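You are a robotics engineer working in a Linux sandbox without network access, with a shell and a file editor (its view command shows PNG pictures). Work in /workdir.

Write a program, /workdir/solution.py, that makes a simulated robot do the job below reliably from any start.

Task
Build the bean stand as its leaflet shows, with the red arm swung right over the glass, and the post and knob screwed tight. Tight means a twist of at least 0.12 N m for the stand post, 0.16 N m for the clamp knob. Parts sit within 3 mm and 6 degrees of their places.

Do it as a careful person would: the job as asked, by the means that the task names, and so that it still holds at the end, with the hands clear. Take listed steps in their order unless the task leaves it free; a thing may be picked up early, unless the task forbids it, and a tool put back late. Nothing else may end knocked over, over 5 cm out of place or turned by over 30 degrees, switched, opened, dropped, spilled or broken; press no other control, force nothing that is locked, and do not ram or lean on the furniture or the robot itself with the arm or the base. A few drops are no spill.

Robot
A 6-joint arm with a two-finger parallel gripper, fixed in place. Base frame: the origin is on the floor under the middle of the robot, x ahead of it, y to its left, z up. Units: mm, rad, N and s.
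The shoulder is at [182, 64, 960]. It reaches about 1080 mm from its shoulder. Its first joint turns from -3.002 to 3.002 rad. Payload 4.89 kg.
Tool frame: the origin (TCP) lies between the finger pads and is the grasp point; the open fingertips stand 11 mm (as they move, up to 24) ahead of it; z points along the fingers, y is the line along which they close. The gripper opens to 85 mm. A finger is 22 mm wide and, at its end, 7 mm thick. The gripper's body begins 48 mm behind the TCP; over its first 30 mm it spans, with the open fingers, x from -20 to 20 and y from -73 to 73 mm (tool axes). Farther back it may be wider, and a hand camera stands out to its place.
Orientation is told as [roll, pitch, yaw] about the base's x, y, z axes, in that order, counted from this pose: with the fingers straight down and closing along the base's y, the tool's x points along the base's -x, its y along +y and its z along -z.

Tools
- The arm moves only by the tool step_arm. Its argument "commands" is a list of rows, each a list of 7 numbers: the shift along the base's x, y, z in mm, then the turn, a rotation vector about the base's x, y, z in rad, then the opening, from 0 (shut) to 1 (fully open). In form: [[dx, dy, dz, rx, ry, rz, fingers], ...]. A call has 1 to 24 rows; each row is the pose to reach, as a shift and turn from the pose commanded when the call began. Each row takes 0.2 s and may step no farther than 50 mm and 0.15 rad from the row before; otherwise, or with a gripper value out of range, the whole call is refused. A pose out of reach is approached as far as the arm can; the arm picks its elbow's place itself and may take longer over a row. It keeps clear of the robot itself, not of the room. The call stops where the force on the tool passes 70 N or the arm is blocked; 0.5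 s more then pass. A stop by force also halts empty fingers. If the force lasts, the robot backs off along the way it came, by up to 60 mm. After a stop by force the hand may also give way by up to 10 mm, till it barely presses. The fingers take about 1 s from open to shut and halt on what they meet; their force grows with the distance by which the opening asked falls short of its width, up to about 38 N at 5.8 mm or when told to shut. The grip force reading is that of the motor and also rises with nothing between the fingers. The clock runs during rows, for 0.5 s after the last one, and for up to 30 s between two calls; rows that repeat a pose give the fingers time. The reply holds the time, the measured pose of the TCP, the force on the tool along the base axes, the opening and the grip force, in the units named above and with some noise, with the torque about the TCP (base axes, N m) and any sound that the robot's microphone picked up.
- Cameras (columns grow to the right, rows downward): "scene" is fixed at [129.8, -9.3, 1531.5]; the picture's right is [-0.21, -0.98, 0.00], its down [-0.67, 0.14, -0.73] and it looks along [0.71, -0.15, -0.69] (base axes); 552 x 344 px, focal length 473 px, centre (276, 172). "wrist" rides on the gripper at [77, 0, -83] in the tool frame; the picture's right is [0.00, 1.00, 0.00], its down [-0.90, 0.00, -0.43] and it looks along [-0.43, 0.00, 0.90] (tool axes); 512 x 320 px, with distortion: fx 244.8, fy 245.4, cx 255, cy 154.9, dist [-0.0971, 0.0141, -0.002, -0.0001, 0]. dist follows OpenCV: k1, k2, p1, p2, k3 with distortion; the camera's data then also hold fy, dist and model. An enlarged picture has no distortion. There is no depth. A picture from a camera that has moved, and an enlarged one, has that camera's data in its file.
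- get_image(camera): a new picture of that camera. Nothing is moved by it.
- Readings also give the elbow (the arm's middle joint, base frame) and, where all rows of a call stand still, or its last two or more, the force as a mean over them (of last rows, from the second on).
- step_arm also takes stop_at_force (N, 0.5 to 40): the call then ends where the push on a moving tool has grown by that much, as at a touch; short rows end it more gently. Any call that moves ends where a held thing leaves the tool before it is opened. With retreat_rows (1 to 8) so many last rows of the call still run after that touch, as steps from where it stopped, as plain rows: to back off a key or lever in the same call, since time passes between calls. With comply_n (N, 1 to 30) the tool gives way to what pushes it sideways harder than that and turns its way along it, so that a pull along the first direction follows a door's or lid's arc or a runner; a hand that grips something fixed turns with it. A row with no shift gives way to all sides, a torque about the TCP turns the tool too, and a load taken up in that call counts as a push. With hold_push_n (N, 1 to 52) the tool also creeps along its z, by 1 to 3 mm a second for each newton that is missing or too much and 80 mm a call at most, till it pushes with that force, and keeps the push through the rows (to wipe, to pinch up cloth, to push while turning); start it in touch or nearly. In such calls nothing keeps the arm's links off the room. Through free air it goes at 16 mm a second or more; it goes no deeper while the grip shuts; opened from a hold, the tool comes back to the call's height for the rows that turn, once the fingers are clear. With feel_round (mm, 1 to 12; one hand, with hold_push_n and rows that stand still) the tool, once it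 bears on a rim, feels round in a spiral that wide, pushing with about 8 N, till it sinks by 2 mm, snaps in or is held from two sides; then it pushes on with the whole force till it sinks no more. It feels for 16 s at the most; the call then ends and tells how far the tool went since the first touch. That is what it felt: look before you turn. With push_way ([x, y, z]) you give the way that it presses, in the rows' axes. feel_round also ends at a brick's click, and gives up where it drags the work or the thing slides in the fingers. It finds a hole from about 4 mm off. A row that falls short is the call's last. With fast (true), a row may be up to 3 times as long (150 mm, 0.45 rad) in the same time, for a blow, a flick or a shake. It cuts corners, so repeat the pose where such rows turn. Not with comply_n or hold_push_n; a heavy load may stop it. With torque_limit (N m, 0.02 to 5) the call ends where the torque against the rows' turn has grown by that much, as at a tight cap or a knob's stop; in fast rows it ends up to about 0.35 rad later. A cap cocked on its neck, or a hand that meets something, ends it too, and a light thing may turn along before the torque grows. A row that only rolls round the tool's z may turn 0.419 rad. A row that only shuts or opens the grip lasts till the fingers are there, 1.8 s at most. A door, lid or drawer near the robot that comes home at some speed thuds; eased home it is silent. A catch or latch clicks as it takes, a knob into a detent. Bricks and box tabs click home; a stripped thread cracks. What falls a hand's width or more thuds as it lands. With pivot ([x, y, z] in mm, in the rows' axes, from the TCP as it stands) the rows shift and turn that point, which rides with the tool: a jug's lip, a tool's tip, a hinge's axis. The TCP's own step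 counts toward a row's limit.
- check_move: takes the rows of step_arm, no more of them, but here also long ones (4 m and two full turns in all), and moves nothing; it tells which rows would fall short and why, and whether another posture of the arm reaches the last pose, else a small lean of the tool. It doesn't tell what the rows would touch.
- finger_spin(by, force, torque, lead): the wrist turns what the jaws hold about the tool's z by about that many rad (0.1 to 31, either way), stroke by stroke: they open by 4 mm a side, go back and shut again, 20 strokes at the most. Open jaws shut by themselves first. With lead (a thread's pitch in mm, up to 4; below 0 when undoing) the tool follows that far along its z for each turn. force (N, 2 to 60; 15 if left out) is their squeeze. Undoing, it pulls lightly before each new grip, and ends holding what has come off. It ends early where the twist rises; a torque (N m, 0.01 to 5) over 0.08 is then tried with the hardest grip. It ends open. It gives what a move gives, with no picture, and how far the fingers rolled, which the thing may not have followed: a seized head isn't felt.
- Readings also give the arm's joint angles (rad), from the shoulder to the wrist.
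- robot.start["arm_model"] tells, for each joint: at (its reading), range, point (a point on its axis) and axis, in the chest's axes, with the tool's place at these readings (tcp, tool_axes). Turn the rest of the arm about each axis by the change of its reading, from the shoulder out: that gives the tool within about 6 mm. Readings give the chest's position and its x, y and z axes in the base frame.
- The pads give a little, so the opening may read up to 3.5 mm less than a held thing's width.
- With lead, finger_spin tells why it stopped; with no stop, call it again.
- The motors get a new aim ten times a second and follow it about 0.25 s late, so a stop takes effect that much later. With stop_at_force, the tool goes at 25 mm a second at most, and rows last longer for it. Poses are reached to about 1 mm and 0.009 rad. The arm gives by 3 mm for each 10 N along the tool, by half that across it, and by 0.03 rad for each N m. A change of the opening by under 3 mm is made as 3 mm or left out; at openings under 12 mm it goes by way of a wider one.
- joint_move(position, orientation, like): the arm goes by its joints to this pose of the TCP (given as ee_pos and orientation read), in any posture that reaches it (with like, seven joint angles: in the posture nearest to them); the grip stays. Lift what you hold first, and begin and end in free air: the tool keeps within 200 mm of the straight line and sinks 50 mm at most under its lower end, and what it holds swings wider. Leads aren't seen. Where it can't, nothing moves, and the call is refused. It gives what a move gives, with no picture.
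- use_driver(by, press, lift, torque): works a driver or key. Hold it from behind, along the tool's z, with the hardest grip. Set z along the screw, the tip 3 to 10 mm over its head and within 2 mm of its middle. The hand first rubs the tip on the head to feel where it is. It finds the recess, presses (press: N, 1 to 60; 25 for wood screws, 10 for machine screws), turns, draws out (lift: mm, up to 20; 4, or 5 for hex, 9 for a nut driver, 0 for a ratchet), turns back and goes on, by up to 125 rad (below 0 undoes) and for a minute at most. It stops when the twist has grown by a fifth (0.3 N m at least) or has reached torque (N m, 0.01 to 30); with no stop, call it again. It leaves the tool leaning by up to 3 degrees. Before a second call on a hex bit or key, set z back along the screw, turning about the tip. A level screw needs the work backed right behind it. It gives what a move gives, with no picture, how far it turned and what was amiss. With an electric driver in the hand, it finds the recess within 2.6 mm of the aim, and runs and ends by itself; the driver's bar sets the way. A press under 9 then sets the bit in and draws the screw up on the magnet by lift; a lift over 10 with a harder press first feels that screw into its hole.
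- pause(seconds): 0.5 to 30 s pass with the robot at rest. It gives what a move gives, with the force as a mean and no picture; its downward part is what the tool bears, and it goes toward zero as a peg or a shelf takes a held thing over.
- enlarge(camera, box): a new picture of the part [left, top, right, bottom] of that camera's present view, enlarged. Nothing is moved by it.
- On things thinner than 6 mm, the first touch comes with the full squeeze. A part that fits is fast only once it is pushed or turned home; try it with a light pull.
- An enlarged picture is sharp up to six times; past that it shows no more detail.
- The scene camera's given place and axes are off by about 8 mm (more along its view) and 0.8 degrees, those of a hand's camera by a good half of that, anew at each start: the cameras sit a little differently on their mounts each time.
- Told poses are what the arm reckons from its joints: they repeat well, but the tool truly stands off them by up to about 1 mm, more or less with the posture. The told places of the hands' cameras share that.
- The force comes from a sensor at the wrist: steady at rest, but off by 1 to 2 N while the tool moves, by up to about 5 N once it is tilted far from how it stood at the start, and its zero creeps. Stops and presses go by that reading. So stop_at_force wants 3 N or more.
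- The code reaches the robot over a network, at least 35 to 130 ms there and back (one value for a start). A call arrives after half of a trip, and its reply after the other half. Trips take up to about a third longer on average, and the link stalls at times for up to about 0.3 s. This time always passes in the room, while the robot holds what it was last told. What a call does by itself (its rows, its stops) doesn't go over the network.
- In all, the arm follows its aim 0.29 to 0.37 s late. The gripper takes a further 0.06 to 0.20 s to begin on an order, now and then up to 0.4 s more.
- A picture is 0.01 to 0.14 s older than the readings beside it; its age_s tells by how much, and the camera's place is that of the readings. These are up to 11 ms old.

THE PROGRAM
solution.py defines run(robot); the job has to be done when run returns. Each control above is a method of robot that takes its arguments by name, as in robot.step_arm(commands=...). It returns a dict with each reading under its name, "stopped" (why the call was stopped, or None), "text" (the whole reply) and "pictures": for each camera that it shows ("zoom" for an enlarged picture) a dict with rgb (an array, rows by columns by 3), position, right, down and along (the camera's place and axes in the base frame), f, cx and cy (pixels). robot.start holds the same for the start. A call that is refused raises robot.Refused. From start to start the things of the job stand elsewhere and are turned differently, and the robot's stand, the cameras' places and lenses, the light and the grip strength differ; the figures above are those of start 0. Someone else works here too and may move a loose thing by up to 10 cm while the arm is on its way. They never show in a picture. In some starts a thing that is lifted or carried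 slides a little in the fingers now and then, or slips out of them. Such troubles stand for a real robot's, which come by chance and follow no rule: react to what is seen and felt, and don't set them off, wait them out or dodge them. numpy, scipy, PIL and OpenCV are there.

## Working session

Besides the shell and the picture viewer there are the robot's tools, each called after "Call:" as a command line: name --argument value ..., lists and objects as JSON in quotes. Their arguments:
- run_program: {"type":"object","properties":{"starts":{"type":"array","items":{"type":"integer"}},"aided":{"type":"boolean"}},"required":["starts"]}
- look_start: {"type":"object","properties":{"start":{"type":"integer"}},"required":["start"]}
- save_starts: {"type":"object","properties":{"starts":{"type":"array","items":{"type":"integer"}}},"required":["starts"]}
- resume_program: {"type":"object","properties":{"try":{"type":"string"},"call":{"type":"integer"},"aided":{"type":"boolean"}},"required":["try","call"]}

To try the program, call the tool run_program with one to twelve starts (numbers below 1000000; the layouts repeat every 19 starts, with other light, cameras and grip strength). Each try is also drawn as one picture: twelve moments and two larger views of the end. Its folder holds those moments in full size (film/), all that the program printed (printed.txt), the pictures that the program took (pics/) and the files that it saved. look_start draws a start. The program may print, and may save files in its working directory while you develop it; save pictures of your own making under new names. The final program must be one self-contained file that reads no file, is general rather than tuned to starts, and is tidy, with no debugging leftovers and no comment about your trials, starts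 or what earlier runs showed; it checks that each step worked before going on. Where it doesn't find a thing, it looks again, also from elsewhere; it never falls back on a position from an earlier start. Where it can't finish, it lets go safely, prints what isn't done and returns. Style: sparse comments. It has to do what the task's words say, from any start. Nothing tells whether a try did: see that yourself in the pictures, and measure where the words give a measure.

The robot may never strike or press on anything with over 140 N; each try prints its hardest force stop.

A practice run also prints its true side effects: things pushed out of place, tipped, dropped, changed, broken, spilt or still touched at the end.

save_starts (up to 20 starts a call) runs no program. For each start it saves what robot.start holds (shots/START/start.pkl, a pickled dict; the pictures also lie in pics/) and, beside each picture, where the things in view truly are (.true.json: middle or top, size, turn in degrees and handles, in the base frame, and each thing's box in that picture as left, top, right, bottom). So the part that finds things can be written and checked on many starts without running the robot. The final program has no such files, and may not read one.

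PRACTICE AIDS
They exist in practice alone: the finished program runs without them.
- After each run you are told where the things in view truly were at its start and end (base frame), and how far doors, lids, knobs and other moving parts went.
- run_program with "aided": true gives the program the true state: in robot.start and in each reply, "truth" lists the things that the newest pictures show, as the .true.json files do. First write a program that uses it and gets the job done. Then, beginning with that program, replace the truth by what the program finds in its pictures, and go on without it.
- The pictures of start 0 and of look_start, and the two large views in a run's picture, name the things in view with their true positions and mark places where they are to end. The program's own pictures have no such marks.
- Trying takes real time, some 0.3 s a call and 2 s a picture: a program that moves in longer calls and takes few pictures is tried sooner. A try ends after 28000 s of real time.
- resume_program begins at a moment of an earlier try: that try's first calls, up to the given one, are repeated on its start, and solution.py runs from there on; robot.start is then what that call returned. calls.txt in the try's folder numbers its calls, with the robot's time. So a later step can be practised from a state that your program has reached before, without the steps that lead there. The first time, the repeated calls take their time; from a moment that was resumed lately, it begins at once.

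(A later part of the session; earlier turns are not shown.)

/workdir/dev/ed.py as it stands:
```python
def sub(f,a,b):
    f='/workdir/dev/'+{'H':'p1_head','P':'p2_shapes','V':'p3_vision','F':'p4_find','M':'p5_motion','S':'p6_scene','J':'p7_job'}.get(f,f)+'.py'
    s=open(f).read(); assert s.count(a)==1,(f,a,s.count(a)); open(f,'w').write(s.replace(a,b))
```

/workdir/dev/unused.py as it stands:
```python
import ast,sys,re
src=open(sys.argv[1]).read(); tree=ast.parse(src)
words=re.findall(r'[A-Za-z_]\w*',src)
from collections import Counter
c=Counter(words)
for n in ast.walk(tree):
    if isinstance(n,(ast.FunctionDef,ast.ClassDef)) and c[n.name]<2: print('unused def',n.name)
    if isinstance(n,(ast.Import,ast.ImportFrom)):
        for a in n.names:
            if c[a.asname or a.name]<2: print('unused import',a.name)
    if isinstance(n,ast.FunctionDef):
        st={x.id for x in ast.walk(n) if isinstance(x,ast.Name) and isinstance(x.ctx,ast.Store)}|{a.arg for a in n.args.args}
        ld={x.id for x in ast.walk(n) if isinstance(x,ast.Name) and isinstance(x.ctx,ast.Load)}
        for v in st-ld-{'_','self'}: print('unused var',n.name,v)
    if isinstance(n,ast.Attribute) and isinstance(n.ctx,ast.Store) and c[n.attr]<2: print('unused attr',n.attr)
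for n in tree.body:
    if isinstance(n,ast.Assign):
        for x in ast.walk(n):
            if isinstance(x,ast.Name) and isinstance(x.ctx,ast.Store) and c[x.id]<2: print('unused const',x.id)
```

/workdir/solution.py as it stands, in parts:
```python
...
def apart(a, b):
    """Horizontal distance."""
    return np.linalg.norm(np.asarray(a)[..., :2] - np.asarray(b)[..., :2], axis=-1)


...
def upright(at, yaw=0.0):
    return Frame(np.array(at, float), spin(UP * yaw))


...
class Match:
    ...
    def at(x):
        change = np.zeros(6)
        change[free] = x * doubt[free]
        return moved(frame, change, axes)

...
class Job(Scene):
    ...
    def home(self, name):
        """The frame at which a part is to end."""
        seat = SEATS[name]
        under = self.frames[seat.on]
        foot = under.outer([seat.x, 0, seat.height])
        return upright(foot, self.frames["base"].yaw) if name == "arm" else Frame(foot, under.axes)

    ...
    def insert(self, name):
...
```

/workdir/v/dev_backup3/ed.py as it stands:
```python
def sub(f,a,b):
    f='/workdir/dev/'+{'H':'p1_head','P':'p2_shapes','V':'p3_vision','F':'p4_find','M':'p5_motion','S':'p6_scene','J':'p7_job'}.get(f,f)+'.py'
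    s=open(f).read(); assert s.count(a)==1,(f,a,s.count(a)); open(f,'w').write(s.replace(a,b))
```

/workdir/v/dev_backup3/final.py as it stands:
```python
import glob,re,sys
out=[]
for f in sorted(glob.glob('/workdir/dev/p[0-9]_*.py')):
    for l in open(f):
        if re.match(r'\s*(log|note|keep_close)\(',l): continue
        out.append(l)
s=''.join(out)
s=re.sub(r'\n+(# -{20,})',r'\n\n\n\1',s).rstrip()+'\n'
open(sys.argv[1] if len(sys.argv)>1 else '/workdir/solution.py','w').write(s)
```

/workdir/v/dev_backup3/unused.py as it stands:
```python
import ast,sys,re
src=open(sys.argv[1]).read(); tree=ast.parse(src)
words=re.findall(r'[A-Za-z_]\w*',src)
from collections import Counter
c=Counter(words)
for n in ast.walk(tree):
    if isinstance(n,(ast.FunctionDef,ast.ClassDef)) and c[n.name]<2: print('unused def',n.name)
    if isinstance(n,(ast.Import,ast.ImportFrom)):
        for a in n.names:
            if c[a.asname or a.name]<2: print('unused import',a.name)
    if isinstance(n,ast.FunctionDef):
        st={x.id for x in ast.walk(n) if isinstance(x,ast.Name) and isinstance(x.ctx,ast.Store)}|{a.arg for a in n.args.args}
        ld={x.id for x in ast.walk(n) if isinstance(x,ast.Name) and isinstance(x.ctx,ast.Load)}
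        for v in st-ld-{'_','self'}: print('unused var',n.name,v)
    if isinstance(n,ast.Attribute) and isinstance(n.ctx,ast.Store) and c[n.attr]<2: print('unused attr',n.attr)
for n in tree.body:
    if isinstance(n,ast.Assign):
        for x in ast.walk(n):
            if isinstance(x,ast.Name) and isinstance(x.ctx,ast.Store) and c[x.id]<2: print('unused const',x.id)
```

```bash
cd /workdir && sed -n 1021,1500p /tmp/fin.py
```

```text
def standing_rests(name):
    return [Frame(UP * height) for height in FOOT_HEIGHTS.get(name, [0.0])]


def all_rests(name):
    """A sleeve on its head is as good as one on its foot."""
    return standing_rests(name) + [rest for rest in SHAPES[name].falls if name != "sleeve" or rest.axes[2, 2] > -0.9]


class Scene:
    """What is known of the bench and the parts, and the ways to look at them and to get past them."""

    def __init__(self, robot):
        self.robot, self.hand, self.mount = robot, Hand(robot), Mount()
        self.linkage = self.hand.linkage
        self.survey_height = self.linkage.pivot[2] + 120
        self.bench = self.white = None
        self.frames = {}
        self.fixtures = np.empty((0, 3))
        self.held, self.hold = None, None
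        self.done = []
        self.first_views = []

    def skins(self, without=()):
        return np.vstack([np.empty((0, 3))] + [frame.outer(SHAPES[name].skin) for name, frame in self.frames.items()
                                               if name not in (self.held, *without)])

    # ---- moving

    def relief(self, without=(), astray=False):
        """astray: each loose part also counts wherever someone may have moved it."""
        tops = [self.fixtures, self.skins(without)]
        for name, frame in self.frames.items():
            if astray and name not in ("base", "post", "rod", self.held, *self.done):
                top = frame.outer(SHAPES[name].skin)[:, 2].max()
                tops += [circle(r, top, 2 * r) + frame.at * [1, 1, 0] for r in (40, 70, 100)]
        return Relief(np.vstack(tops), self.bench)

    def carried(self, slid=False):
        """Points on the hand and on what it holds, in tool axes. slid: also where that may have slid to."""
        points = [hand_points(self.hand.opening)]
        if self.held:
            part = self.hold.outer(SHAPES[self.held].skin[::9])
            slack = np.clip(tip_reach(self.hand.opening) - part[:, 2].min() - 10, 0, 40)
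            points += [part, part + UP * slack] if slid else [part]
        return np.vstack(points)

    def route(self, start, goal, step):
        """Poses that lead to the goal over everything on the way, but no higher than that needs."""
        smeared, relief = self.relief(astray=True), self.relief()
        slid, points = self.carried(slid=True), self.carried()
        best = (np.inf, None)
        for tuck in (0, 50, 110, 180):
            level = self.bench
            for _ in range(6):
                ends = [np.array([*pose[:2], max(pose[2], level), *pose[3:]]) for pose in (start, goal)]
                corners = [start, ends[0], *(self.linkage.drawn_in(end, tuck) for end in ends if tuck), ends[1], goal]
                legs = [[self.linkage.within_reach(pose) for pose in self.hand.line(a, b, 12.0, 0.07)]
                        for a, b in zip(corners[:-1], corners[1:])]
                across = [pose for leg in [legs[0][-1:], *legs[1:-1]] for pose in leg]
                rises = np.array([smeared.rise(tool_frame(pose).outer(slid)) for pose in across])
                if rises.max() < 1:
                    break
                level = max(pose[2] + rise for pose, rise in zip(across, rises) if rise >= 1)
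            else:
                continue
            bent = [pose for leg, end in ((legs[0], start), (legs[-1], goal)) for pose in leg if apart(pose, end) > 2]
            cost = max(level - min(start[2], goal[2]), 0) + 0.6 * tuck
            if cost < best[0] and all(relief.clearance(tool_frame(pose).outer(points)) > 0 for pose in bent):
                best = (cost, corners)
            if best[0] < 0.6 * tuck + 90:
                break
        if best[1] is None:
            raise Trouble("no way within reach")
        return [self.linkage.within_reach(pose) for a, b in zip(best[1][:-1], best[1][1:])
                if not np.allclose(a, b, atol=0.01) for pose in self.hand.line(a, b, step)] + [goal] * 2

    def travel(self, goal):
        if not self.hand.follow(self.route(self.hand.pose, goal, 32.0 if self.held else 42.0)):
            raise Trouble("the arm was stopped on its way")
        if np.linalg.norm(self.hand.measured.at - goal[:3]) > 1.0:
            self.hand.adopt()
            self.hand.go(goal)

    # ---- looking

    def view(self):
        blocks = hand_blocks(self.hand.opening)
        if self.held:
            points = self.hold.outer(SHAPES[self.held].skin)
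            blocks.append((points.min(0) - 3, points.max(0) + 3))
        return Picture(self.robot.get_image(camera="wrist")["pictures"]["wrist"], self.mount, blocks)

    def expected_view(self, tool):
        """The picture's geometry with the tool at that frame."""
        lens = tool @ Frame(LENS_AT, LENS_AXES.T)
        data = dict(self.robot.start["pictures"]["wrist"], position=lens.at, right=lens.axes[:, 0],
                    down=lens.axes[:, 1], along=lens.axes[:, 2])
        return Picture(data, self.mount, hand_blocks(self.hand.opening))

    def close_up(self, shape, frame, margin=5.0, shift=0.0):
        """An enlarged picture of a part, with room for it to have shifted so."""
        whole = self.expected_view(self.hand.measured)
        points = frame.outer(outline(whole, shape, frame)[0])
        if len(points) < 12:
            raise Unseen("the part is out of view")
        uv = np.clip(whole.pixels(np.vstack([points, points + shift])), 0, whole.size)
        half = (uv.max(0) - uv.min(0)) / 2 + margin * whole.scale(points.mean(0)) + 2
        half = whole.size / 2 * np.clip((2 * half / whole.size).max(), 1 / 6, 0.98)
        middle = np.clip((uv.max(0) + uv.min(0)) / 2, half + 1, whole.size - half - 1)
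        box = [int(v) for v in (*(middle - half), *(middle + half))]
        return Picture(self.robot.enlarge(camera="wrist", box=box)["pictures"]["zoom"], self.mount, whole.blocks)

    def screens(self, name, frame, tool=None):
        """The other parts that may hide some of this one."""
        near = [(SHAPES[other], where) for other, where in self.frames.items()
                if other not in (name, self.held) and not SHAPES[other].clear and apart(where.at, frame.at) < 200]
        if self.held and tool:
            near.append((SHAPES[self.held], tool @ self.hold))
        return near

    def note_frame(self, name, frame):
        if name == "base":
            for other in self.done:
                self.frames[other] = frame @ self.frames["base"].inverse() @ self.frames[other]
        self.frames[name] = frame

    def measure(self, name, slide=4.0, seated=False, lifts=0):
        """Fits a part that is about where it is thought to be in an enlarged picture, and notes its frame."""
        shape, frame = SHAPES[name], self.frames[name]
        picture = self.close_up(shape, frame, slide + 3)
        others = self.screens(name, frame, picture.tool)
        frame = slide_onto(picture, shape, frame, slide, others, lifts)
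        seated = seated or name in self.done
        lean = 0.03 if seated and name in ("arm", "hopper", "rod", "cover") else 0.0
        turn = 0.0 if shape.round and stands(frame) else 0.03
        doubt = [2, 2, 1.5 if seated else 0.3, lean, lean, turn]
        frame, share, _ = fit_part([picture], shape, frame, doubt, others=others)
        if share < 0.3:
            raise Trouble(f"the {name} is not where it was expected")
        self.note_frame(name, frame)
        return frame

    def viewpoints(self, point):
        """Poses from which the camera looks down on that point from near by, best first."""
        relief, points, found = self.relief(), self.carried(), []
        for turn in np.arange(-7, 8) * 0.4:
            pose = np.array([*point + UP * 110, self.linkage.bearing(point) + turn, 0.0])
            pose = self.linkage.within_reach(pose)
            pose[2] += max(relief.rise(tool_frame(pose).outer(points)), 0)
            pose = self.linkage.within_reach(pose)
            tool = tool_frame(pose)
            view = self.expected_view(tool)
            if self.linkage.spare(pose) >= 0 and relief.clearance(tool.outer(points)) >= 10 and view.shows(point):
                hidden = relief.clearance(np.linspace(point, view.lens.at, 30)[9:]) < 0
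                found.append((np.linalg.norm(view.lens.at - point) + 150 * hidden + 10 * abs(turn), pose))
        return [pose for _, pose in sorted(found, key=lambda option: option[0])]

    def check_neighbours(self):
        """Makes sure that the loose parts in view still stand where they stood."""
        picture, relief = self.view(), Relief(self.fixtures, self.bench)
        for name, frame in self.frames.items():
            shape = SHAPES[name]
            sight = np.linspace(frame.outer(shape.middle), picture.lens.at, 30)[3:]
            in_view = picture.shows(frame.outer(shape.spots)).mean() >= 0.8 and relief.clearance(sight) >= 0
            if name in (*self.done, "post") or not in_view:
                continue
            others = self.screens(name, frame)
            if len(outline(picture, shape, frame, others)[0]) > 0.7 * len(outline(picture, shape, frame)[0]):
                score = judge([picture], shape, frame, self.white, others)[0]
                if score < 0.15:
                    raise Trouble(f"the {name} is not where it was")

    # ---- surveying

    def view_from(self, radius, azimuth):
        at = self.linkage.pivot + radius * heading(azimuth)
        pose = self.linkage.within_reach(np.array([*at[:2], self.survey_height, azimuth, 0.0]))
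        if not self.hand.go(pose, step=32.0 if self.held else 45.0):
            raise Trouble("the arm was stopped while looking round")
        return self.view()

    def fan(self, spread):
        """Two rows of pictures, from arcs so near the robot that nothing can be in the way."""
        self.hand.climb(self.survey_height)
        return [[self.view_from(radius, azimuth)
                 for azimuth in way * np.linspace(-spread, spread, int(spread * (radius - 77) / 42) + 2)]
                for radius, way in ((440, 1), (600, -1))]

    def views_toward(self, places):
        """Rows of pictures from just short of these places."""
        rows, visited = [], []
        for place in sorted(places, key=self.linkage.bearing):
            if all(apart(place, other) > 130 for other in visited):
                visited.append(place)
                out = place - self.linkage.pivot
                radius, azimuth = max(np.hypot(*out[:2]) - 160, 440), np.arctan2(out[1], out[0])
                rows.append([self.view_from(radius, azimuth + side / radius) for side in (-75, 0, 75)])
        return rows

    def overview(self, pictures):
        return Overview(pictures, self.bench, self.white, self.linkage.pivot[:2] + [300, -600],
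                        self.linkage.pivot[:2] + [1080, 650])

    def rated(self, name, frames, pictures):
        """The frames, fitted to the pictures and each with its score, best first."""
        found = [judge(pictures, SHAPES[name], frame, self.white, self.screens(name, frame)) for frame in frames]
        return sorted(found, key=lambda option: -option[0])

    def proposals(self, name, overview, rests, on=None):
        taken = cKDTree(self.skins([name, on, *self.done * (name == "base")]))
        frames = [frame for rest in rests for frame in overview.likely_frames(SHAPES[name], rest, taken, 5)]
        if name == "base" and self.done:
            frames = [frame for frame in frames if abs(wrap(frame.yaw - self.frames[name].yaw)) < 1.5]
        return frames

    def find(self, names, pictures):
        """Notes where these parts stand. Returns those that were not found."""
        overview, missing = None, []
        for name in sorted(names, key=PLAINEST_FIRST.index):
            options = self.rated(name, [self.frames[name]] if name in self.frames else [], pictures)
            if not options or options[0][0] < 0.55:
                overview = overview or self.overview(pictures)
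                options += self.rated(name, self.proposals(name, overview, standing_rests(name)), pictures)
            score, frame = max(options, key=lambda option: option[0], default=(0.0, None))
            if score > 0.28:
                self.note_frame(name, frame)
            else:
                missing.append(name)
        return missing

    def over_base(self, name, point):
        return (name != "base" and "base" in self.frames
                and SHAPES["base"].bodies[-1].holds(self.frames["base"].inner(point) * [1, 1, 0] + UP))

    def possible_places(self, name, pictures):
        """Where and how a part may lie, on the bench or on the base: scores and frames, best first."""
        overview, rests = self.overview(pictures), all_rests(name)
        on_base = self.proposals(name, overview, [Frame(UP * PLATE_TOP) @ rest for rest in rests], on="base")
        on_base = [frame for frame in on_base if self.over_base(name, frame.outer(SHAPES[name].middle))]
        return self.rated(name, self.proposals(name, overview, rests) + on_base, pictures)

    def relocate(self, name, pictures):
        """Finds a part however it lies, and makes sure of it from close by. Returns whether it was found."""
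        middle, visited, sightings = SHAPES[name].middle, [], [(0.0, None)]
        changed = [picture.changed_since(old) for picture in pictures for old in self.first_views
                   if old is not picture and np.linalg.norm(old.told.at - picture.told.at) < 4]
        options = self.possible_places(name, pictures)
        if name in self.frames:
            options += [(score + 0.3, frame) for score, frame in self.rated(name, [self.frames[name]], pictures)]
        if changed:
            options += [(3 * score, frame) for score, frame in self.possible_places(name, changed)]
        options.sort(key=lambda option: -option[0])
        for score, frame in options:
            if score < 0.1 or len(visited) == 8 or sightings[-1][0] > SURE:
                break
            if all(apart(frame.outer(middle), old) > 22 for old in visited):
                visited.append(frame.outer(middle))
                sightings.append(self.look_closely(name, frame))
        cover, frame = max(sightings, key=lambda sighting: sighting[0])
        found = cover > (0.31 if SHAPES[name].clear else 0.38)
        if found:
            self.note_frame(name, frame)
        return found

    def look_closely(self, name, guess):
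        """How a part lies near a guessed frame, from two enlarged pictures: the share of it seen, and its frame."""
        shape, middle = SHAPES[name], guess.outer(SHAPES[name].middle)
        poses, pictures = self.viewpoints(middle), []
        for pose in poses[:1] + [pose for pose in poses if abs(wrap(pose[3] - poses[0][3])) > 1.1][:1]:
            self.travel(pose)
            pictures.append(self.close_up(shape, guess, 35))
        frames = [guess]
        for level in [0.0] + [PLATE_TOP] * bool(self.over_base(name, middle)):
            for rest in all_rests(name):
                frames += scour(pictures, shape, rest, np.array([*middle[:2], self.bench + level]), 30)
        fits = self.close_fits(name, frames, pictures)
        if not fits or fits[0][0] < SURE:
            rough = [frame for _, frame in fits[:2] + self.rated(name, frames, pictures)[:2]]
            propped = [prop_up(pictures, shape, frame, self.bench) for frame in rough]
            fits = sorted(fits + self.close_fits(name, propped, pictures), key=lambda fit: -fit[0])
        return fits[0] if fits else (0.0, None)

    def close_fits(self, name, frames, pictures):
        """The likeliest of these frames, fitted to the pictures, each with the share of it seen: best first."""
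        shape, fits = SHAPES[name], []
        rough = [judge(pictures, shape, frame, self.white, self.screens(name, frame), lift=4.0) for frame in frames]
        for score, frame in sorted(rough, key=lambda option: -option[0])[:8]:
            lean = 0.0 if leaning(frame) < 0.01 else 0.05
            doubt = [2, 2, 2, lean, lean, lean if shape.round else 0.05]
            if score > 0.15:
                frame, _, matches = fit_part(pictures, shape, frame, doubt, others=self.screens(name, frame))
                seen = np.concatenate([match.stretches_seen(frame) for match in matches])
                fits.append((seen.sum() / (len(seen) + 10), frame))
        return sorted(fits, key=lambda fit: -fit[0])

    def note_fixtures(self, rows):
        points = surfaces(rows, self.skins(), 4.5)
        points = points[(points[:, 2] > self.bench + 14) & (points[:, 2] < self.survey_height - 50)]
        points = points[cKDTree(points).query(points, 8)[0][:, -1] < 6]
        tall = points[points[:, 2] > self.bench + 110]
        self.fixtures = np.vstack([points, slope_beyond(tall)]) if len(tall) > 300 else points

    def calibrate_camera(self):
        """Looks at a few round parts from many sides to learn how the camera sits."""
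        names = [name for name in ("cover", "cradle", "knob", "sleeve") if name in self.frames]
        if not names:
            raise Trouble("no part is in sight")
        relief, points, choices = self.relief(), hand_points(FULL_OPENING), []
        for name in names:
            target, poses = self.frames[name].at, []
            for yaw, tilt, distance in [(0, 0, 330), (0, -0.35, 260), (-1.5, 0, 230), (-1.5, 0.45, 330), (0, 0.45, 230),
                                        (0, 0, 170), (1.5, 0, 330), (1.5, 0.45, 230), (2.8, 0, 230), (2.8, 0.45, 330)]:
                for more in (0, 60):
                    pose = np.array([0, 0, 0, self.linkage.bearing(target) + yaw, tilt])
                    pose[:3] = target - tool_frame(pose).outer(LENS_AT + (distance + more) * LENS_AXES[2])
                    eye = tool_frame(pose).outer(LENS_AT)
                    if (self.linkage.spare(pose) > 5 and relief.clearance(tool_frame(pose).outer(points)) >= 22
                            and relief.clearance(np.linspace(target, eye, 30)[8:]) > 0):
                        poses.append(pose)
                        break
            merit = len(poses) - apart(target, self.linkage.pivot) / 150 - 0.3 * names.index(name)
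            choices.append((merit, name, poses))
        _, target, poses = max(choices)
        pictures = {name: [] for name in names}
        for pose in poses:
            self.travel(pose)
            whole = self.expected_view(self.hand.measured)
            seen = [name for name in names if whole.shows(self.frames[name].outer(circle(40, 15))).all()]
            for name in sorted(seen, key=lambda name: (name != target, len(pictures[name])))[:2]:
                pictures[name].append(self.close_up(SHAPES[name], self.frames[name], 28))
        sightings = [(SHAPES[name], self.frames[name], pictures[name]) for name in names if len(pictures[name]) > 1]
        self.bench, scatter = calibrate(self.mount, sightings, self.bench)
        if scatter > 0.3:
            raise Trouble("the camera could not be calibrated")

    def first_look(self):
        """Finds the bench and calibrates the camera. Returns the pictures taken."""
        self.frames, self.mount.error = {}, np.zeros(6)
        rows = self.fan(0.45)
        self.first_views = sum(rows, [])
        self.bench, self.white = bench_look(surfaces(rows, self.skins(), 0), self.first_views)
        self.find([name for name, shape in SHAPES.items() if shape.round], self.first_views)
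        self.note_fixtures(rows)
        self.calibrate_camera()
        self.frames = {}
        self.travel(self.linkage.within_reach(np.array([*self.hand.pose[:2], self.survey_height, 0.0, 0.0])))
        return rows

    def survey(self, doubtful=(), rows=None):
        """Brings all up to date. The doubtful parts may have fallen, and are looked at from close by."""
        for spread in (0.45, 0.85):
            rows = rows or self.fan(spread)
            loose = [name for name in SHAPES if name not in (self.held, *self.done, *doubtful)]
            missing = self.find(loose, sum(rows, []))
            rows += self.views_toward([frame.at for name, frame in self.frames.items()
                                       if name in (*doubtful, *missing) or name in loose
                                       and apart(frame.at, self.linkage.pivot) > 760])
            missing = self.find(loose, sum(rows, []))
            self.note_fixtures(rows)
            if doubtful or missing:
                doubtful = [name for name in (*doubtful, *missing) if not self.relocate(name, sum(rows, []))]
                self.note_fixtures(rows)
            if not doubtful:
                return
            rows = None
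        raise Trouble(f"the {doubtful[0]} cannot be found")


# ---------------------------------------------------------------- the job

@dataclass
class Grasp:
    width: float  # between the pads
    tips: float  # height of the fingertips over the part's foot
    depth: float  # from the fingertips to the middle of the contact
    x: float = 0.0  # along the part
    shut: float = 0.0  # the opening asked for


@dataclass
class Seat:
    on: str  # the part that takes it
    x: float  # where along that part
    height: float  # of its foot over that part's foot, when home
    entry: float  # how far above home it first meets anything
    turns: float = 0.0  # of its thread


GRASPS = {
    "cradle": Grasp(58, 8.5, 8), "glass": Grasp(57, 47, 18, shut=52), "post": Grasp(12, 82, 18),
    "sleeve": Grasp(21.5, 8, 11), "arm": Grasp(14, 3.5, 5, x=50), "knob": Grasp(35.7, 5, 7),
    "hopper": Grasp(56, 58, 13), "rod": Grasp(12, 76, 14), "cover": Grasp(23.5, 12.5, 5.5),
}
POST_BY_ITS_BODY = Grasp(20, 63.5, 4)
ARM_BY_ITS_RING = Grasp(38, 2, 6, x=SPAN)
ARM_BY_ITS_HUB = Grasp(26, 6, 8)
COVER_WITH_THE_HOPPER = Grasp(56.5, -7, 9)
FALLEN_GRASPS = {
    "cradle": [Grasp(58, 14, 6)], "glass": [Grasp(53.5, 42, 8, shut=47)], "sleeve": [Grasp(21.5, 19, 5)],
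    "post": [Grasp(20, 50, 6), Grasp(20, 24, 6), Grasp(12, 88, 5)], "knob": [Grasp(35.7, 14, 4)],
    "hopper": [Grasp(56, 67, 10)], "rod": [Grasp(12, 60, 6), Grasp(12, 36, 6), Grasp(12, 86, 6)],
    "cover": [Grasp(23.5, 18, 3)],
}
SLANTS = (0, 0.25, 0.5, 0.65, 0.8, 0.95, -0.3, -0.6)  # of the hand, toward the top of a fallen part

# In the leaflet's order.
SEATS = {
    "cradle": Seat("base", SPAN, 14.2, 5), "glass": Seat("cradle", 0, 4.2, 20),
    "post": Seat("base", 0, 14.3, 9.5, turns=3), "sleeve": Seat("post", 0, 71.2, 61),
    "arm": Seat("post", 0, 101.2, 31), "knob": Seat("post", 0, 122.8, 9.5, turns=6),
    "hopper": Seat("arm", SPAN, -16.0, 30), "rod": Seat("hopper", 0, 22.0, 12), "cover": Seat("hopper", 0, 78.8, 49),
}
THREAD_PITCH = 1.25
SNUG, FIRM = 0.11, 0.25
TIGHT = {"post": 0.12, "knob": 0.16}
PLAY = 0.8  # of the hopper and the rod in the arm's ring
ATTEMPTS = 5


def in_hand(grasp, tilt, flip=False):
    """A part's frame in the tool's, when it is taken upright with the tool tilted so."""
    height = grasp.tips + grasp.depth * np.cos(tilt) + 8 * abs(np.sin(tilt))
    axes = tool_frame([0, 0, 0, 0, tilt]).axes.T @ spin(UP * np.pi * flip)
    contact = np.array([0, 0, tip_reach(grasp.width) - grasp.depth])
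    return Frame(contact - axes @ [grasp.x, 0, height], axes)


def hold_tilt(hold):
    """The tool's tilt when the part that it holds so is upright."""
    axis = FINGERS_DOWN @ hold.axes[:, 2]
    return -np.arctan2(axis[0], axis[2])


def pose_for(hold, foot, yaw, lean=0.0):
    """The pose that has a held part's foot at that point: upright, or leaning toward the fingers' level."""
    tilt = hold_tilt(hold)
    pose = np.array([0, 0, 0, yaw, tilt - np.sign(tilt) * lean])
    pose[:3] = foot - tool_frame(pose).outer(hold.at)
    return pose


def cheapest(options):
    """Of options that begin with their cost, the cheapest one that is possible at all; or None."""
    return min((option for option in options if option[0] < np.inf), key=lambda option: option[0], default=None)


class Job(Scene):
    def __init__(self, robot):
        super().__init__(robot)
        self.grasp = None
        self.free_spots = None
        self.blocked = []
        self.retrying = False

    # ---- planning

    def home(self, name):
        """The frame at which a part is to end."""
        seat = SEATS[name]
        under = self.frames[seat.on]
        foot = under.outer([seat.x, 0, seat.height])
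        return upright(foot, self.frames["base"].yaw) if name == "arm" else Frame(foot, under.axes)

    def is_home(self, name):
        """Whether the part is on its seat, be it still at the start of its thread."""
        frame, home = self.frames[name], self.home(name)
        return (name != self.held and stands(frame) and apart(frame.at, home.at) < 4
                and -4 < frame.at[2] - home.at[2] < 2.5 + SEATS[name].turns * THREAD_PITCH)

    def mouth(self, name):
        """Where the part's foot first meets anything on its way home."""
        if name == "cover":
            return self.frames["rod"].outer(UP * SHAPES["rod"].height)
        return self.home(name).outer(UP * SEATS[name].entry)

    def hover(self, name):
        """How far above home the part is clear of all that it goes into."""
        return 75.0 if name == "rod" else SEATS[name].entry + 15
```

```bash
cd /workdir && sed -n 1501,2009p /tmp/fin.py
```

```text
    def look_height(self, name):
        return SHAPES[name].height - GRASPS[name].tips + 45

    def pose_cost(self, relief, poses, points, rise):
        """The cost of having the hand at these poses and that far above: low with room and reach to spare."""
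        spare = min(self.linkage.spare(pose + [0, 0, up, 0, 0]) for pose in poses for up in (0, rise))
        room = min(relief.clearance(tool_frame(pose).outer(points)) for pose in poses) if spare >= 0 else -1
        if room < 0:
            return np.inf
        tool = tool_frame(poses[0])
        tried = sum(apart(tool.at, old.at) < 20 and abs(tool.axes[:, 1] @ old.axes[:, 1]) > 0.85
                    for old in self.blocked)
        return 60 / (room + 2) + 40 / (spare + 4) + 0.5 * abs(poses[0][3] - self.linkage.bearing(poses[0])) + 12 * tried

    def choose_yaw(self, relief, hold, foot, opening, rise, yaws=None, sweep=(0.0,), sight=None, lean=0.0):
        """The best yaw for having a part, held so, at that foot: its cost and itself."""
        points = hand_points(opening)
        bearing = self.linkage.bearing(foot)
        best = (np.inf, None)
        for yaw in bearing + (np.arange(-22, 23) * 0.13 if yaws is None else wrap(np.array(yaws) - bearing)):
            poses = [pose_for(hold, foot, yaw + turn, lean) for turn in sweep]
            cost = self.pose_cost(relief, poses, points, rise)
            if cost < best[0] and sight is not None:
                eye = tool_frame(poses[0] + [0, 0, rise, 0, 0]).outer(LENS_AT)
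                cost += 3 * (relief.rise(np.linspace(sight, eye, 30)[8:]) > 15)
            if cost < best[0]:
                best = (cost, yaw)
        return best

    def choose_place(self, name, hold):
        """The cost and the yaw of putting a part, held so, in its seat."""
        seat, home = SEATS[name], self.home(name)
        if abs(hold_tilt(hold)) > (0.06 if seat.turns else 0.85):
            return np.inf, None
        yaws = [home.yaw - (tool_frame(pose_for(hold, home.at, 0.0)) @ hold).yaw] if name == "arm" else None
        sweep = (0.0, -0.9, -1.8, -2.6) if seat.turns else (0.0,)
        in_line = [other for other in self.done if apart(self.frames[other].at, home.at) < 15]
        relief = self.relief([name, "base", *in_line])
        return self.choose_yaw(relief, hold, home.at, GRASPS[name].width + 14, self.hover(name), yaws, sweep)

    def choose_spot(self, name, hold, width, lean):
        """The cost and the pose of putting a held part down on the bench, leaning by no more than it did."""
        shape, relief, options = SHAPES[name], self.relief([name]), []
        hold = hold @ Frame(shape.middle * [1, 1, 0])
        spread = circle(shape.length / 2 if not shape.round or lean > 0.3 else shape.bodies[0].radius, 3)
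        spread = np.vstack([spread * [k, k, 1] for k in (0.3, 0.65, 1)])
        rated = [(relief.rise(spot + spread) + 0.02 * abs(apart(spot, self.linkage.pivot) - 680), spot)
                 for spot in self.free_spots]
        spots = []
        for _, spot in sorted(rated, key=lambda option: option[0]):
            if (len(spots) < 5 and relief.clearance(spot + spread * [0.8, 0.8, 1]) >= 3
                    and all(apart(spot, other) > 50 for other in spots)):
                spots.append(spot)
        for rest in sorted([Frame(np.zeros(3))] + shape.falls, key=leaning):
            resting = leaning(rest)
            if options or resting > lean + 0.1:
                break
            for spot in spots:
                inward = self.linkage.bearing(spot) + np.pi
                foot = spot + UP * rest.at[2] + heading(inward) * rest.at[0]
                yaws = inward + np.pi * (hold_tilt(hold) > 0) + np.arange(-3, 4) * 0.2 if resting else None
                cost, yaw = self.choose_yaw(relief, hold, foot, min(width + 18, FULL_OPENING), 80, yaws, lean=resting)
                if yaw is not None:
                    options.append((cost + 40 * resting, pose_for(hold, foot, yaw, resting)))
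        return cheapest(options) or (np.inf, None)

    def choose_grasp(self, name, grasp, play, onward=None):
        """The hold and the yaw for taking a standing part. onward: the cost of what follows, for a hold."""
        frame, relief = self.frames[name], self.relief([name])
        best = (np.inf, None, None)
        for tilt in (0.0, 0.15, -0.15, 0.3, -0.3, 0.42, -0.42, 0.52, 0.62, 0.72):
            for flip in (False, True) if name == "arm" else (False,):
                cost = 12 * abs(tilt) + 2 * flip
                if cost + 5 > best[0]:
                    continue
                hold = in_hand(grasp, tilt, flip)
                yaws = [frame.yaw - np.pi * flip] if name == "arm" else None
                taking, yaw = self.choose_yaw(relief, hold, frame.at, min(grasp.width + play, FULL_OPENING),
                                              self.look_height(name), yaws, sight=frame.at + UP * SHAPES[name].height)
                if yaw is not None:
                    cost += taking + (onward(hold) if onward else 0)
                    best = min(best, (cost, hold, yaw), key=lambda choice: choice[0])
        if best[1] is None:
            raise NoWay(f"no way to take the {name}")
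        return best[1:]

    def choose_fallen_grasp(self, name, play):
        """The grasp, hold and pose for taking a part that is not upright, slantwise, so that it can be raised."""
        shape, frames, relief = SHAPES[name], [self.frames[name]], self.relief([name])
        lean, floor, options = leaning(frames[0]), frames[0].outer(shape.skin)[:, 2].min(), []
        if name == "sleeve":
            frames.append(frames[0] @ Frame(UP * shape.height, FINGERS_DOWN))
        for frame, grasp in product(frames, FALLEN_GRASPS.get(name, [])):
            contact, points = frame.outer(UP * grasp.tips), hand_points(min(grasp.width + play, FULL_OPENING))
            bearing = self.linkage.bearing(contact)
            towards = [np.arctan2(frame.axes[1, 2], frame.axes[0, 2])] if lean < 2.9 else np.arange(6) * np.pi / 3
            for toward, side, slant in combinations(towards, [1, -1], SLANTS):
                depth = min(grasp.depth, (contact[2] - floor - 2 - 11 * abs(np.sin(slant))) / np.cos(slant))
                pose = np.array([0, 0, 0, bearing + wrap(toward + np.pi * (side < 0) - bearing), side * slant])
                pose[:3] = contact - tool_frame(pose).outer(UP * (tip_reach(grasp.width) - depth))
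                cost = self.pose_cost(relief, [pose], points, 70) + max(-depth, 0)
                if cost < np.inf:
                    hold = tool_frame(pose).inverse() @ frame
                    options.append((cost + self.choose_spot(name, hold, grasp.width, lean)[0], grasp, hold, pose))
        if not cheapest(options):
            raise NoWay(f"no way to take the fallen {name}")
        return cheapest(options)[1:]

    def vantage(self, name, pose, mouth):
        """A pose near the given one from which the held part hides little of this one about its mouth."""
        shape, frame, relief, options = SHAPES[name], self.frames[name], self.relief(), []
        for back, side in [(45, 0), (30, 0), (30, 35), (30, -35), (0, 50), (0, -50), (-25, 55), (-25, -55), (0, 0)]:
            shifted = pose + [*(heading(pose[3]) * back + heading(pose[3] + np.pi / 2) * side), 0, 0]
            shifted[2] += max(relief.rise(tool_frame(shifted).outer(self.carried())) - 10, 0)
            if self.linkage.spare(shifted) >= 0:
                tool = tool_frame(shifted)
                points = outline(self.expected_view(tool), shape, frame, self.screens(name, frame, tool))[0]
                seen = np.sum(np.linalg.norm(frame.outer(points) - mouth, axis=1) < 40)
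                options.append((-seen * (1 - abs(side) / 500 - (shifted[2] - pose[2]) / 300), shifted))
        if not options:
            raise Trouble(f"no way to look at the {name}")
        return cheapest(options)[1]

    # ---- taking and putting down

    def measure_hold(self):
        """Sees how the held part, which is about upright, sits in the fingers."""
        shape, reach = SHAPES[self.held], tip_reach(self.grasp.width)
        tool = self.hand.measured
        frame = tool @ self.hold
        play = max(frame.at[2] + shape.height - tool.outer(UP * reach)[2], 3.0)
        picture = self.close_up(shape, frame, 7.0, -UP * play)
        tool = picture.tool
        contact = Frame(tool.outer(UP * (reach - self.grasp.depth)), spin(UP * self.hand.pose[3]))
        slides = combinations(np.arange(-3, 3.1), 0, -np.arange(-3, play + 1), 0, np.arange(-8, 9) * 0.025, 0)
        costs = np.minimum(np.abs(slides), 12) @ [0.01, 0, 0.004, 0, 0.6, 0]
        frame = search(picture, shape, tool @ self.hold, slides, 1.0, pivot=contact, costs=costs)
        frame, share, _ = fit_part([picture], shape, frame, [1, 0.4, 1, 0.004, 0.02, 0.004], axes=tool.axes)
        hold = tool.inverse() @ frame
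        if share < 0.25:
            raise Trouble(f"the {self.held} is not seen in the fingers")
        self.hold = hold

    def come_down(self, name, goal):
        if not self.hand.go(goal, stop_at_force=6):
            self.blocked.append(tool_frame(goal))
            raise Trouble(f"the fingers met something on the way down to the {name}")

    def straddle(self, name, hold, yaw, opening):
        """Comes down round a standing part with open fingers, looking at it on the way."""
        hand, before = self.hand, self.frames[name]
        hand.grip(opening)
        above = np.array([0, 0, self.look_height(name), 0, 0])
        self.travel(pose_for(hold, before.at, yaw) + above)
        frame = self.measure(name, 6.0, lifts=np.arange(-6, 7, 2) if name == "hopper" else 0)
        if name not in self.done and not self.retrying:
            self.check_neighbours()
        goal = pose_for(hold, frame.at, yaw + wrap(frame.yaw - before.yaw) * (name == "arm"))
        hand.go(goal + above, goal + above - [0, 0, 35, 0, 0])
        self.come_down(name, goal)
        with suppress(Unseen):
            if name not in self.done and apart(self.measure(name, 3.0).at, frame.at) > 2.5:
                raise Trouble(f"the {name} has moved")

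    def close_on(self, name, grasp, hold):
        self.hand.grip(grasp.shut)
        if abs(self.hand.opening - grasp.width + 0.8) > 3:
            raise Trouble(f"the fingers missed the {name}")
        self.held, self.hold, self.grasp = name, hold, grasp

    def pick_standing(self, name, play):
        """Takes a part such that it can be put in as it is held, or else such that it can be put down."""
        ways = []
        if SEATS[name].on in ("base", *self.done):
            ways.append((GRASPS[name], lambda hold: self.choose_place(name, hold)[0]))
        for grasp in [GRASPS[name]] + [ARM_BY_ITS_HUB, ARM_BY_ITS_RING] * (name == "arm"):
            ways.append((grasp, lambda hold, width=grasp.width: self.choose_spot(name, hold, width, 0.0)[0]))
        for grasp, onward in ways:
            with suppress(NoWay):
                hold, yaw = self.choose_grasp(name, grasp, play, onward)
                self.straddle(name, hold, yaw, grasp.width + play)
                return self.close_on(name, grasp, hold)
        raise NoWay(f"no way to take the {name}")

    def pick_fallen(self, name, play):
        grasp, hold, goal = self.choose_fallen_grasp(name, play)
        self.hand.grip(grasp.width + play)
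        self.travel(goal + [0, 0, 70, 0, 0])
        self.come_down(name, goal)
        self.close_on(name, grasp, hold)

    def pick(self, name):
        """Takes a part with the fingers opened wide, or narrowly if room is short. Returns whether there was a way."""
        for play in (22, 10):
            with suppress(NoWay):
                (self.pick_standing if stands(self.frames[name]) else self.pick_fallen)(name, play)
                return True
        return False

    def pick_neighbour(self, name):
        """Takes a loose part that is in the way of this one. Returns whether there was one to take."""
        skin = cKDTree(self.frames[name].outer(SHAPES[name].skin))
        gaps = {other: skin.query(self.frames[other].outer(SHAPES[other].spots))[0].min()
                for other in SEATS if other not in (name, *self.done)}
        return any(self.pick(other) for other in sorted(gaps, key=gaps.get) if gaps[other] < 35)

    def drag_clear(self, name):
        """Draws a low part that is hemmed in toward free room, under the shut fingertips."""
        hand, shape, frame, relief = self.hand, SHAPES[name], self.frames[name], self.relief([name])
        skin, middle, points, options = frame.outer(shape.skin), frame.outer(shape.middle), hand_points(0), []
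        top = np.array([*middle[:2], skin[apart(skin, middle) < 12, 2].max() + tip_reach(0)])
        for way, turn in combinations(np.arange(16) * np.pi / 8, np.arange(-5, 6) * 0.5):
            shifts = np.outer([0, 15, 30, 45], heading(way))
            poses = [np.array([*top + shift, self.linkage.bearing(top) + turn, 0]) for shift in shifts]
            crowding = sum(relief.crowding(frame.outer(shape.spots) + shift) for shift in shifts)
            options.append((self.pose_cost(relief, poses, points, 60) + 200 * crowding, poses[0], shifts[-1]))
        if not cheapest(options) or stands(frame) and shape.height > 60:
            raise NoWay(f"no way to take the {name}")
        _, pose, shift = cheapest(options)
        hand.grip(0)
        self.travel(pose + [0, 0, 60, 0, 0])
        hand.go(pose + [0, 0, 10, 0, 0], pose - [0, 0, 5, 0, 0], step=5, stop_at_force=4)
        hand.go(hand.pose + [*shift, 0, 0], step=5, stop_at_force=10)
        self.frames[name] = Frame(frame.at + 0.7 * (hand.pose - pose)[:3] * [1, 1, 0], frame.axes)
        hand.climb(hand.pose[2] + 60)
        self.look_again(name)

    def look_again(self, name):
        seen, frame = self.look_closely(name, self.frames[name])
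        if seen < 0.31:
            raise Trouble(f"the {name} did not stay where it was put")
        self.frames[name] = frame

    def set_down(self):
        """Puts the held part on a free spot of the bench, upright if there is a way."""
        hand, name, width = self.hand, self.held, self.grasp.width
        goal = self.choose_spot(name, self.hold, width, leaning(hand.measured @ self.hold))[1]
        if goal is None:
            raise Trouble(f"no room to put the {name} down")
        self.travel(goal + [0, 0, 50, 0, 0])
        planned = tool_frame(goal) @ self.hold
        if stands(planned):
            with suppress(Trouble):
                self.measure_hold()
            goal = pose_for(self.hold, planned.at, goal[3])
            hand.go(goal + [0, 0, 50, 0, 0])
        hand.go(goal - [0, 0, 4, 0, 0], step=5, stop_at_force=4)
        frame = hand.measured @ self.hold
        self.frames[name], self.held = Frame(np.array([*frame.at[:2], planned.at[2]]), planned.axes), None
        if stands(planned):
            self.frames[name] = upright(self.frames[name].at, frame.yaw)
        hand.grip(width + 18)
        hand.climb(hand.pose[2] + 80)
        if not stands(planned):
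            self.look_again(name)

    def fetch(self, name):
        """Takes a part such that it can be put in, if need be by way of a better place on the bench."""
        for _ in range(6):
            if not (self.held or self.pick(name) or self.pick_neighbour(name)):
                self.drag_clear(name)
            elif self.grasp is GRASPS[name] and self.choose_place(name, self.hold)[1] is not None:
                return
            else:
                self.set_down()
        raise Trouble(f"no way to hold the {name} for putting it in")

    # ---- putting in

    def bring(self, name):
        """Brings the held part to just over its seat. Returns the yaw to put it in with."""
        hand, seat = self.hand, SEATS[name]
        yaw = self.choose_place(name, self.hold)[1]
        guide = "rod" if name == "cover" else seat.on
        over = pose_for(self.hold, self.home(name).at + UP * self.hover(name), yaw)
        self.travel(self.vantage(guide, over, self.mouth(name)))
        for other in dict.fromkeys(["base"] * (name == "arm") + [seat.on, guide]):
            self.measure(other)
        self.measure_hold()
        if self.choose_place(name, self.hold)[1] is None:
            raise Trouble(f"the {name} has slid too far in the fingers")
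        if name == "arm":
            yaw += wrap(self.home(name).yaw - (tool_frame(pose_for(self.hold, UP, yaw)) @ self.hold).yaw)
        goal = pose_for(self.hold, self.mouth(name) + UP * 4, yaw)
        above = [*goal[:2], max(hand.pose[2], goal[2]), *goal[3:]]
        hand.go(hand.raised(above[2] - hand.pose[2]), above, *[goal] * (name != "rod"), step=20)
        self.measure_hold()
        return yaw

    def insert(self, name):
        hand, seat = self.hand, SEATS[name]
        yaw = self.bring(name)
        home, mouth = self.home(name), self.mouth(name)
        hand.go(pose_for(self.hold, mouth + UP * 3, yaw), step=5, stop_at_force=6)
        way = unit(home.at - mouth)
        for attempt in range(4):
            depth = (home.at - (hand.measured @ self.hold).at) @ way + 4
            if attempt % 2 == 0:
                hand.go(hand.pose + [*(way * depth), 0, 0], step=5, stop_at_force=8, comply_n=1.5)
            else:
                hand.follow([hand.pose] * 4, hold_push_n=8, feel_round=1.5 + attempt, push_way=[*map(float, way)])
            hand.adopt()
            short = (hand.measured @ self.hold).at - home.at
            if short[2] < seat.turns * THREAD_PITCH + 3.5:
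                break
        else:
            raise Trouble(f"the {name} did not go in")
        self.frames[name], self.held = home, None
        if seat.turns:
            self.run_down(2 * np.pi * seat.turns - 1.8)
            if name == "knob":
                self.twist(SNUG)
        hand.grip(GRASPS[name].width + 14)
        hand.go(hand.raised(self.look_height(name) - 15 + 25 * (name in ("sleeve", "cover"))), step=20)
        self.measure(name, 3.0, seated=True)

    def fit(self, name):
        if not self.is_home(name):
            self.fetch(name)
            self.insert(name)
        if not self.is_home(name):
            raise Trouble(f"the {name} does not sit in its place")
        self.done.append(name)

    # ---- screwing

    def run_down(self, angle):
        """Spins the part between the fingers down the free length of its thread."""
        while angle > 0.3:
            reading = self.robot.finger_spin(by=min(angle, 15.6), force=25, torque=0.08, lead=THREAD_PITCH)
            self.hand.reading = reading
            self.hand.adopt()
            if "stopped" in reading["text"]:
                return
            angle -= max(float(reading["fingers rolled"]), 0.5)

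    def felt_twist(self, pauses=2):
        readings = [self.hand.reading] + [self.robot.pause(seconds=0.5) for _ in range(pauses)]
        return float(np.mean([reading["moment"][2] for reading in readings]))

    def twist(self, torque, enough=np.inf, snug=False):
        """Turns what stands between the open fingers, step by step, until it resists with that torque.

        Where the fingers slip first, a twist that passes enough again and again will do.
        """
        hand, opening, felt = self.hand, self.hand.opening, [0.0]
        first = self.linkage.bearing(hand.pose) + 1.6
        advance = -np.array([0, 0, THREAD_PITCH / (2 * np.pi), 1, 0])
        for _ in range(3):
            hand.go([*hand.pose[:3], first, 0.0])
            rest = self.felt_twist(5)
            hand.grip(0)
            while hand.pose[3] > first - 3.2:
                hand.go(hand.pose + advance * (0.07 if snug or max(felt) > 0.09 else 0.22))
                felt.append(self.felt_twist() - rest)
                if felt[-1] > torque or sum(value > enough for value in felt) > 3:
                    hand.grip(opening)
                    return
            hand.grip(opening)
        raise Trouble("the thread does not come tight")

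    def tighten(self, name):
        grasp = POST_BY_ITS_BODY if name == "post" else GRASPS[name]
        hold = in_hand(grasp, 0.0)
        self.straddle(name, hold, self.choose_place(name, hold)[1], grasp.width + 14)
        gap = self.frames[name].at[2] - self.home(name).at[2]
        if gap > 2:
            self.run_down(2 * np.pi * gap / THREAD_PITCH)
            self.hand.grip(grasp.width + 14)
        self.twist(FIRM, 1.2 * TIGHT[name], snug=name == "knob" and gap <= 2)
        self.hand.go(self.hand.raised(self.look_height(name)), step=20)
        self.frames[name] = self.home(name)
        self.measure("base")
        gap = self.measure(name).at[2] - self.home(name).at[2]
        if gap > 2.5:
            raise Trouble(f"the {name} is not screwed right down")

    # ---- swinging the arm

    def swing(self, angle):
        """Takes what stands between the open fingers, and by it swings the arm about the post."""
        hand, hub, opening = self.hand, self.frames["arm"].at, self.hand.opening
        hand.grip(0)
        arc = [np.array([*upright(hub, turn).outer(hand.pose[:3] - hub), hand.pose[3] + turn, hand.pose[4]])
               for turn in np.linspace(0, angle, 6)]
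        hand.follow(arc + arc[-1:], stop_at_force=6)
        hand.grip(opening)
        for name in self.done[self.done.index("arm"):]:
            self.frames[name] = upright(hub, angle) @ upright(hub).inverse() @ self.frames[name]

    def swing_arm(self, lead=0.0):
        """Swings the arm over the glass, and by the lead beyond. Returns whether it had to be moved."""
        more = 0.0
        for attempt in range(4):
            hold, yaw = self.choose_grasp("arm", ARM_BY_ITS_RING, 18)
            self.travel(self.linkage.within_reach(
                pose_for(hold, self.frames["arm"].at, yaw) + [0, 0, self.look_height("arm") + 20, 0, 0]))
            self.measure("base")
            arm = upright(self.frames["arm"].at, self.frames["arm"].yaw)
            picture = self.close_up(SHAPES["arm"], arm, 25)
            turns = combinations(0, 0, [-1, 0, 1], 0, [0, 0.025, 0.05], np.arange(-0.3, 0.3, 0.008))
            self.frames["arm"] = search(picture, SHAPES["arm"], arm, turns, 1.2, self.screens("arm", arm), arm)
            off = wrap(self.home("arm").yaw + lead - self.measure("arm", 1.5).yaw)
            if abs(off) < (0.007 + 0.002 * attempt if attempt else 0.011):
                return attempt > 0
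            more += np.clip(off, -0.02, 0.02) * (attempt > 0)
            self.straddle("arm", hold, yaw + wrap(self.frames["arm"].yaw - arm.yaw), ARM_BY_ITS_RING.width + 14)
            self.swing(wrap(self.home("arm").yaw + lead - self.frames["arm"].yaw) + more)
        raise Trouble("the arm does not stay over the glass")

    def clamp_arm(self):
        """Tightens the knob with the arm over the glass. The knob drags the arm along a little."""
        self.swing_arm(lead=0.01)
        for _ in range(4):
            self.tighten("knob")
            if not self.swing_arm():
                return
        raise Trouble("the arm does not stay over the glass")

    def keep_over_glass(self, name, grasp, leeway):
        """Makes sure that the hopper is still over the glass, or else swings it back by the part fitted last."""
        middle = SHAPES["hopper"].middle
        for attempt in range(4):
            for pose in self.viewpoints(self.frames["hopper"].outer(middle))[:1]:
                self.travel(pose)
            aside = self.measure("base").inner(self.measure("hopper", 6.0).outer(middle))[1]
            if abs(aside) < leeway + 0.3 * attempt:
                return
            self.straddle(name, *self.choose_grasp(name, grasp, 14), grasp.width + 14)
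            self.swing(-(aside + PLAY * np.sign(aside)) / SPAN)
        raise Trouble("the hopper does not stay over the glass")

    # ---- the whole

    def begin(self):
        self.hand.adopt()
        self.survey(rows=self.first_look())
        places = np.array([frame.at[:2] for frame in self.frames.values()])
        spots = combinations(*(np.arange(low, high, 20) for low, high in zip(places.min(0), places.max(0))), self.bench)
        self.free_spots = spots[Delaunay(places).find_simplex(spots[:, :2]) >= 0]

    def recover(self, name, trouble):
        """Gets the hand clear after a trouble with that part, and looks anew at how things stand."""
        hand, name = self.hand, self.held or name
        hand.adopt()
        if self.held and (isinstance(trouble, Dropped) or hand.opening < self.grasp.width - 4.5):
            frame, home = hand.measured @ self.hold, self.home(name)
            self.frames[name] = home if apart(frame.at, home.at) < 20 else upright([*frame.at[:2], self.bench], frame.yaw)
            self.held = None
        if not self.held:
            hand.grip(max(hand.opening, GRASPS[name].width) + 14)
        hand.climb(self.survey_height)
        if not self.held:
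            hand.grip(FULL_OPENING)
        self.survey([name] * (name not in (self.held, *self.done)))

    def persist(self, name, step):
        """Does a step with that part, and begins it anew after each trouble."""
        trouble = None
        for attempt in range(ATTEMPTS):
            self.retrying = attempt > 0
            try:
                if trouble and name:
                    self.recover(name, trouble)
                if self.held and attempt > 1:
                    self.set_down()
                return step()
            except (Trouble, ValueError, self.robot.Refused) as error:
                trouble = error
                print(f"Trouble: {trouble}.")
        raise Trouble(str(trouble))

    def withdraw(self):
        """Puts down whatever is held, and takes the hand away."""
        hand = self.hand
        hand.adopt()
        if self.held:
            with suppress(Trouble, ValueError, self.robot.Refused):
                hand.climb(self.survey_height)
                self.set_down()
        if self.held:
            with suppress(Dropped):
                hand.go(hand.raised(self.bench - hand.pose[2]), step=5, stop_at_force=4)
        hand.grip(hand.opening + 14)
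        hand.climb(self.survey_height)


def run(robot):
    job = Job(robot)
    after = {
        "post": ("screwing the post tight", partial(job.tighten, "post")),
        "knob": ("clamping the arm over the glass", job.clamp_arm),
        "rod": ("checking the hopper's place", partial(job.keep_over_glass, "rod", GRASPS["rod"], 1.2)),
        "cover": ("the last check", partial(job.keep_over_glass, "cover", COVER_WITH_THE_HOPPER, 1.8)),
    }
    steps = [(None, "finding the parts", job.begin)]
    for name in SEATS:
        steps.append((name, f"fitting the {name}", partial(job.fit, name)))
        if name in after:
            steps.append((name, *after[name]))
    try:
        while steps:
            job.persist(steps[0][0], steps[0][2])
            steps.pop(0)
        print("The bean stand is built.")
    except Trouble as trouble:
        print(f"Stopped: {trouble}. Not done: {', '.join(words for _, words, _ in steps)}.")
    with suppress(Trouble, robot.Refused):
        job.withdraw()
```

```bash
cd /workdir && python3 - <<'E'
import sys; sys.path.insert(0,'dev')
from ed import sub
sub('J','''            self.frames[name] = home if apart(frame.at, home.at) < 20 else upright([*frame.at[:2], self.bench], frame.yaw)
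''','''            below = upright([*frame.at[:2], self.bench], frame.yaw)
            self.frames[name] = home if apart(frame.at, home.at) < 20 else below
''')
E
python3 dev/final.py && awk 'length>120' solution.py; python3 dev/unused.py solution.py; python3 -m py_compile solution.py; grep -n "open(\|pickle\|log(\|note(\|truth" solution.py; mkdir -p v/dev_backup5 && cp dev/p[0-9]_*.py v/dev_backup5/; md5sum solution.py; cat dev/sum.sh
```

```text
unused def __matmul__
unused var edges eye
365:        now, then = np.log(self.smooth + 30), np.log(then + 30)
577:    red, green, blue = np.moveaxis(np.log(picture.colours(uv) / white + 0.05), -1, 0)
a960ddb0f044054145e623baf5921960  solution.py
for d in /workdir/runs/$1*; do echo "== $d"; grep -E "${2:-inserted [a-z]* [123]|STOP|SOUND|MOVED|DROPPED|RETRY|Trouble|Error}" $d/log.txt | cut -c1-${3:-260}; done; date
```

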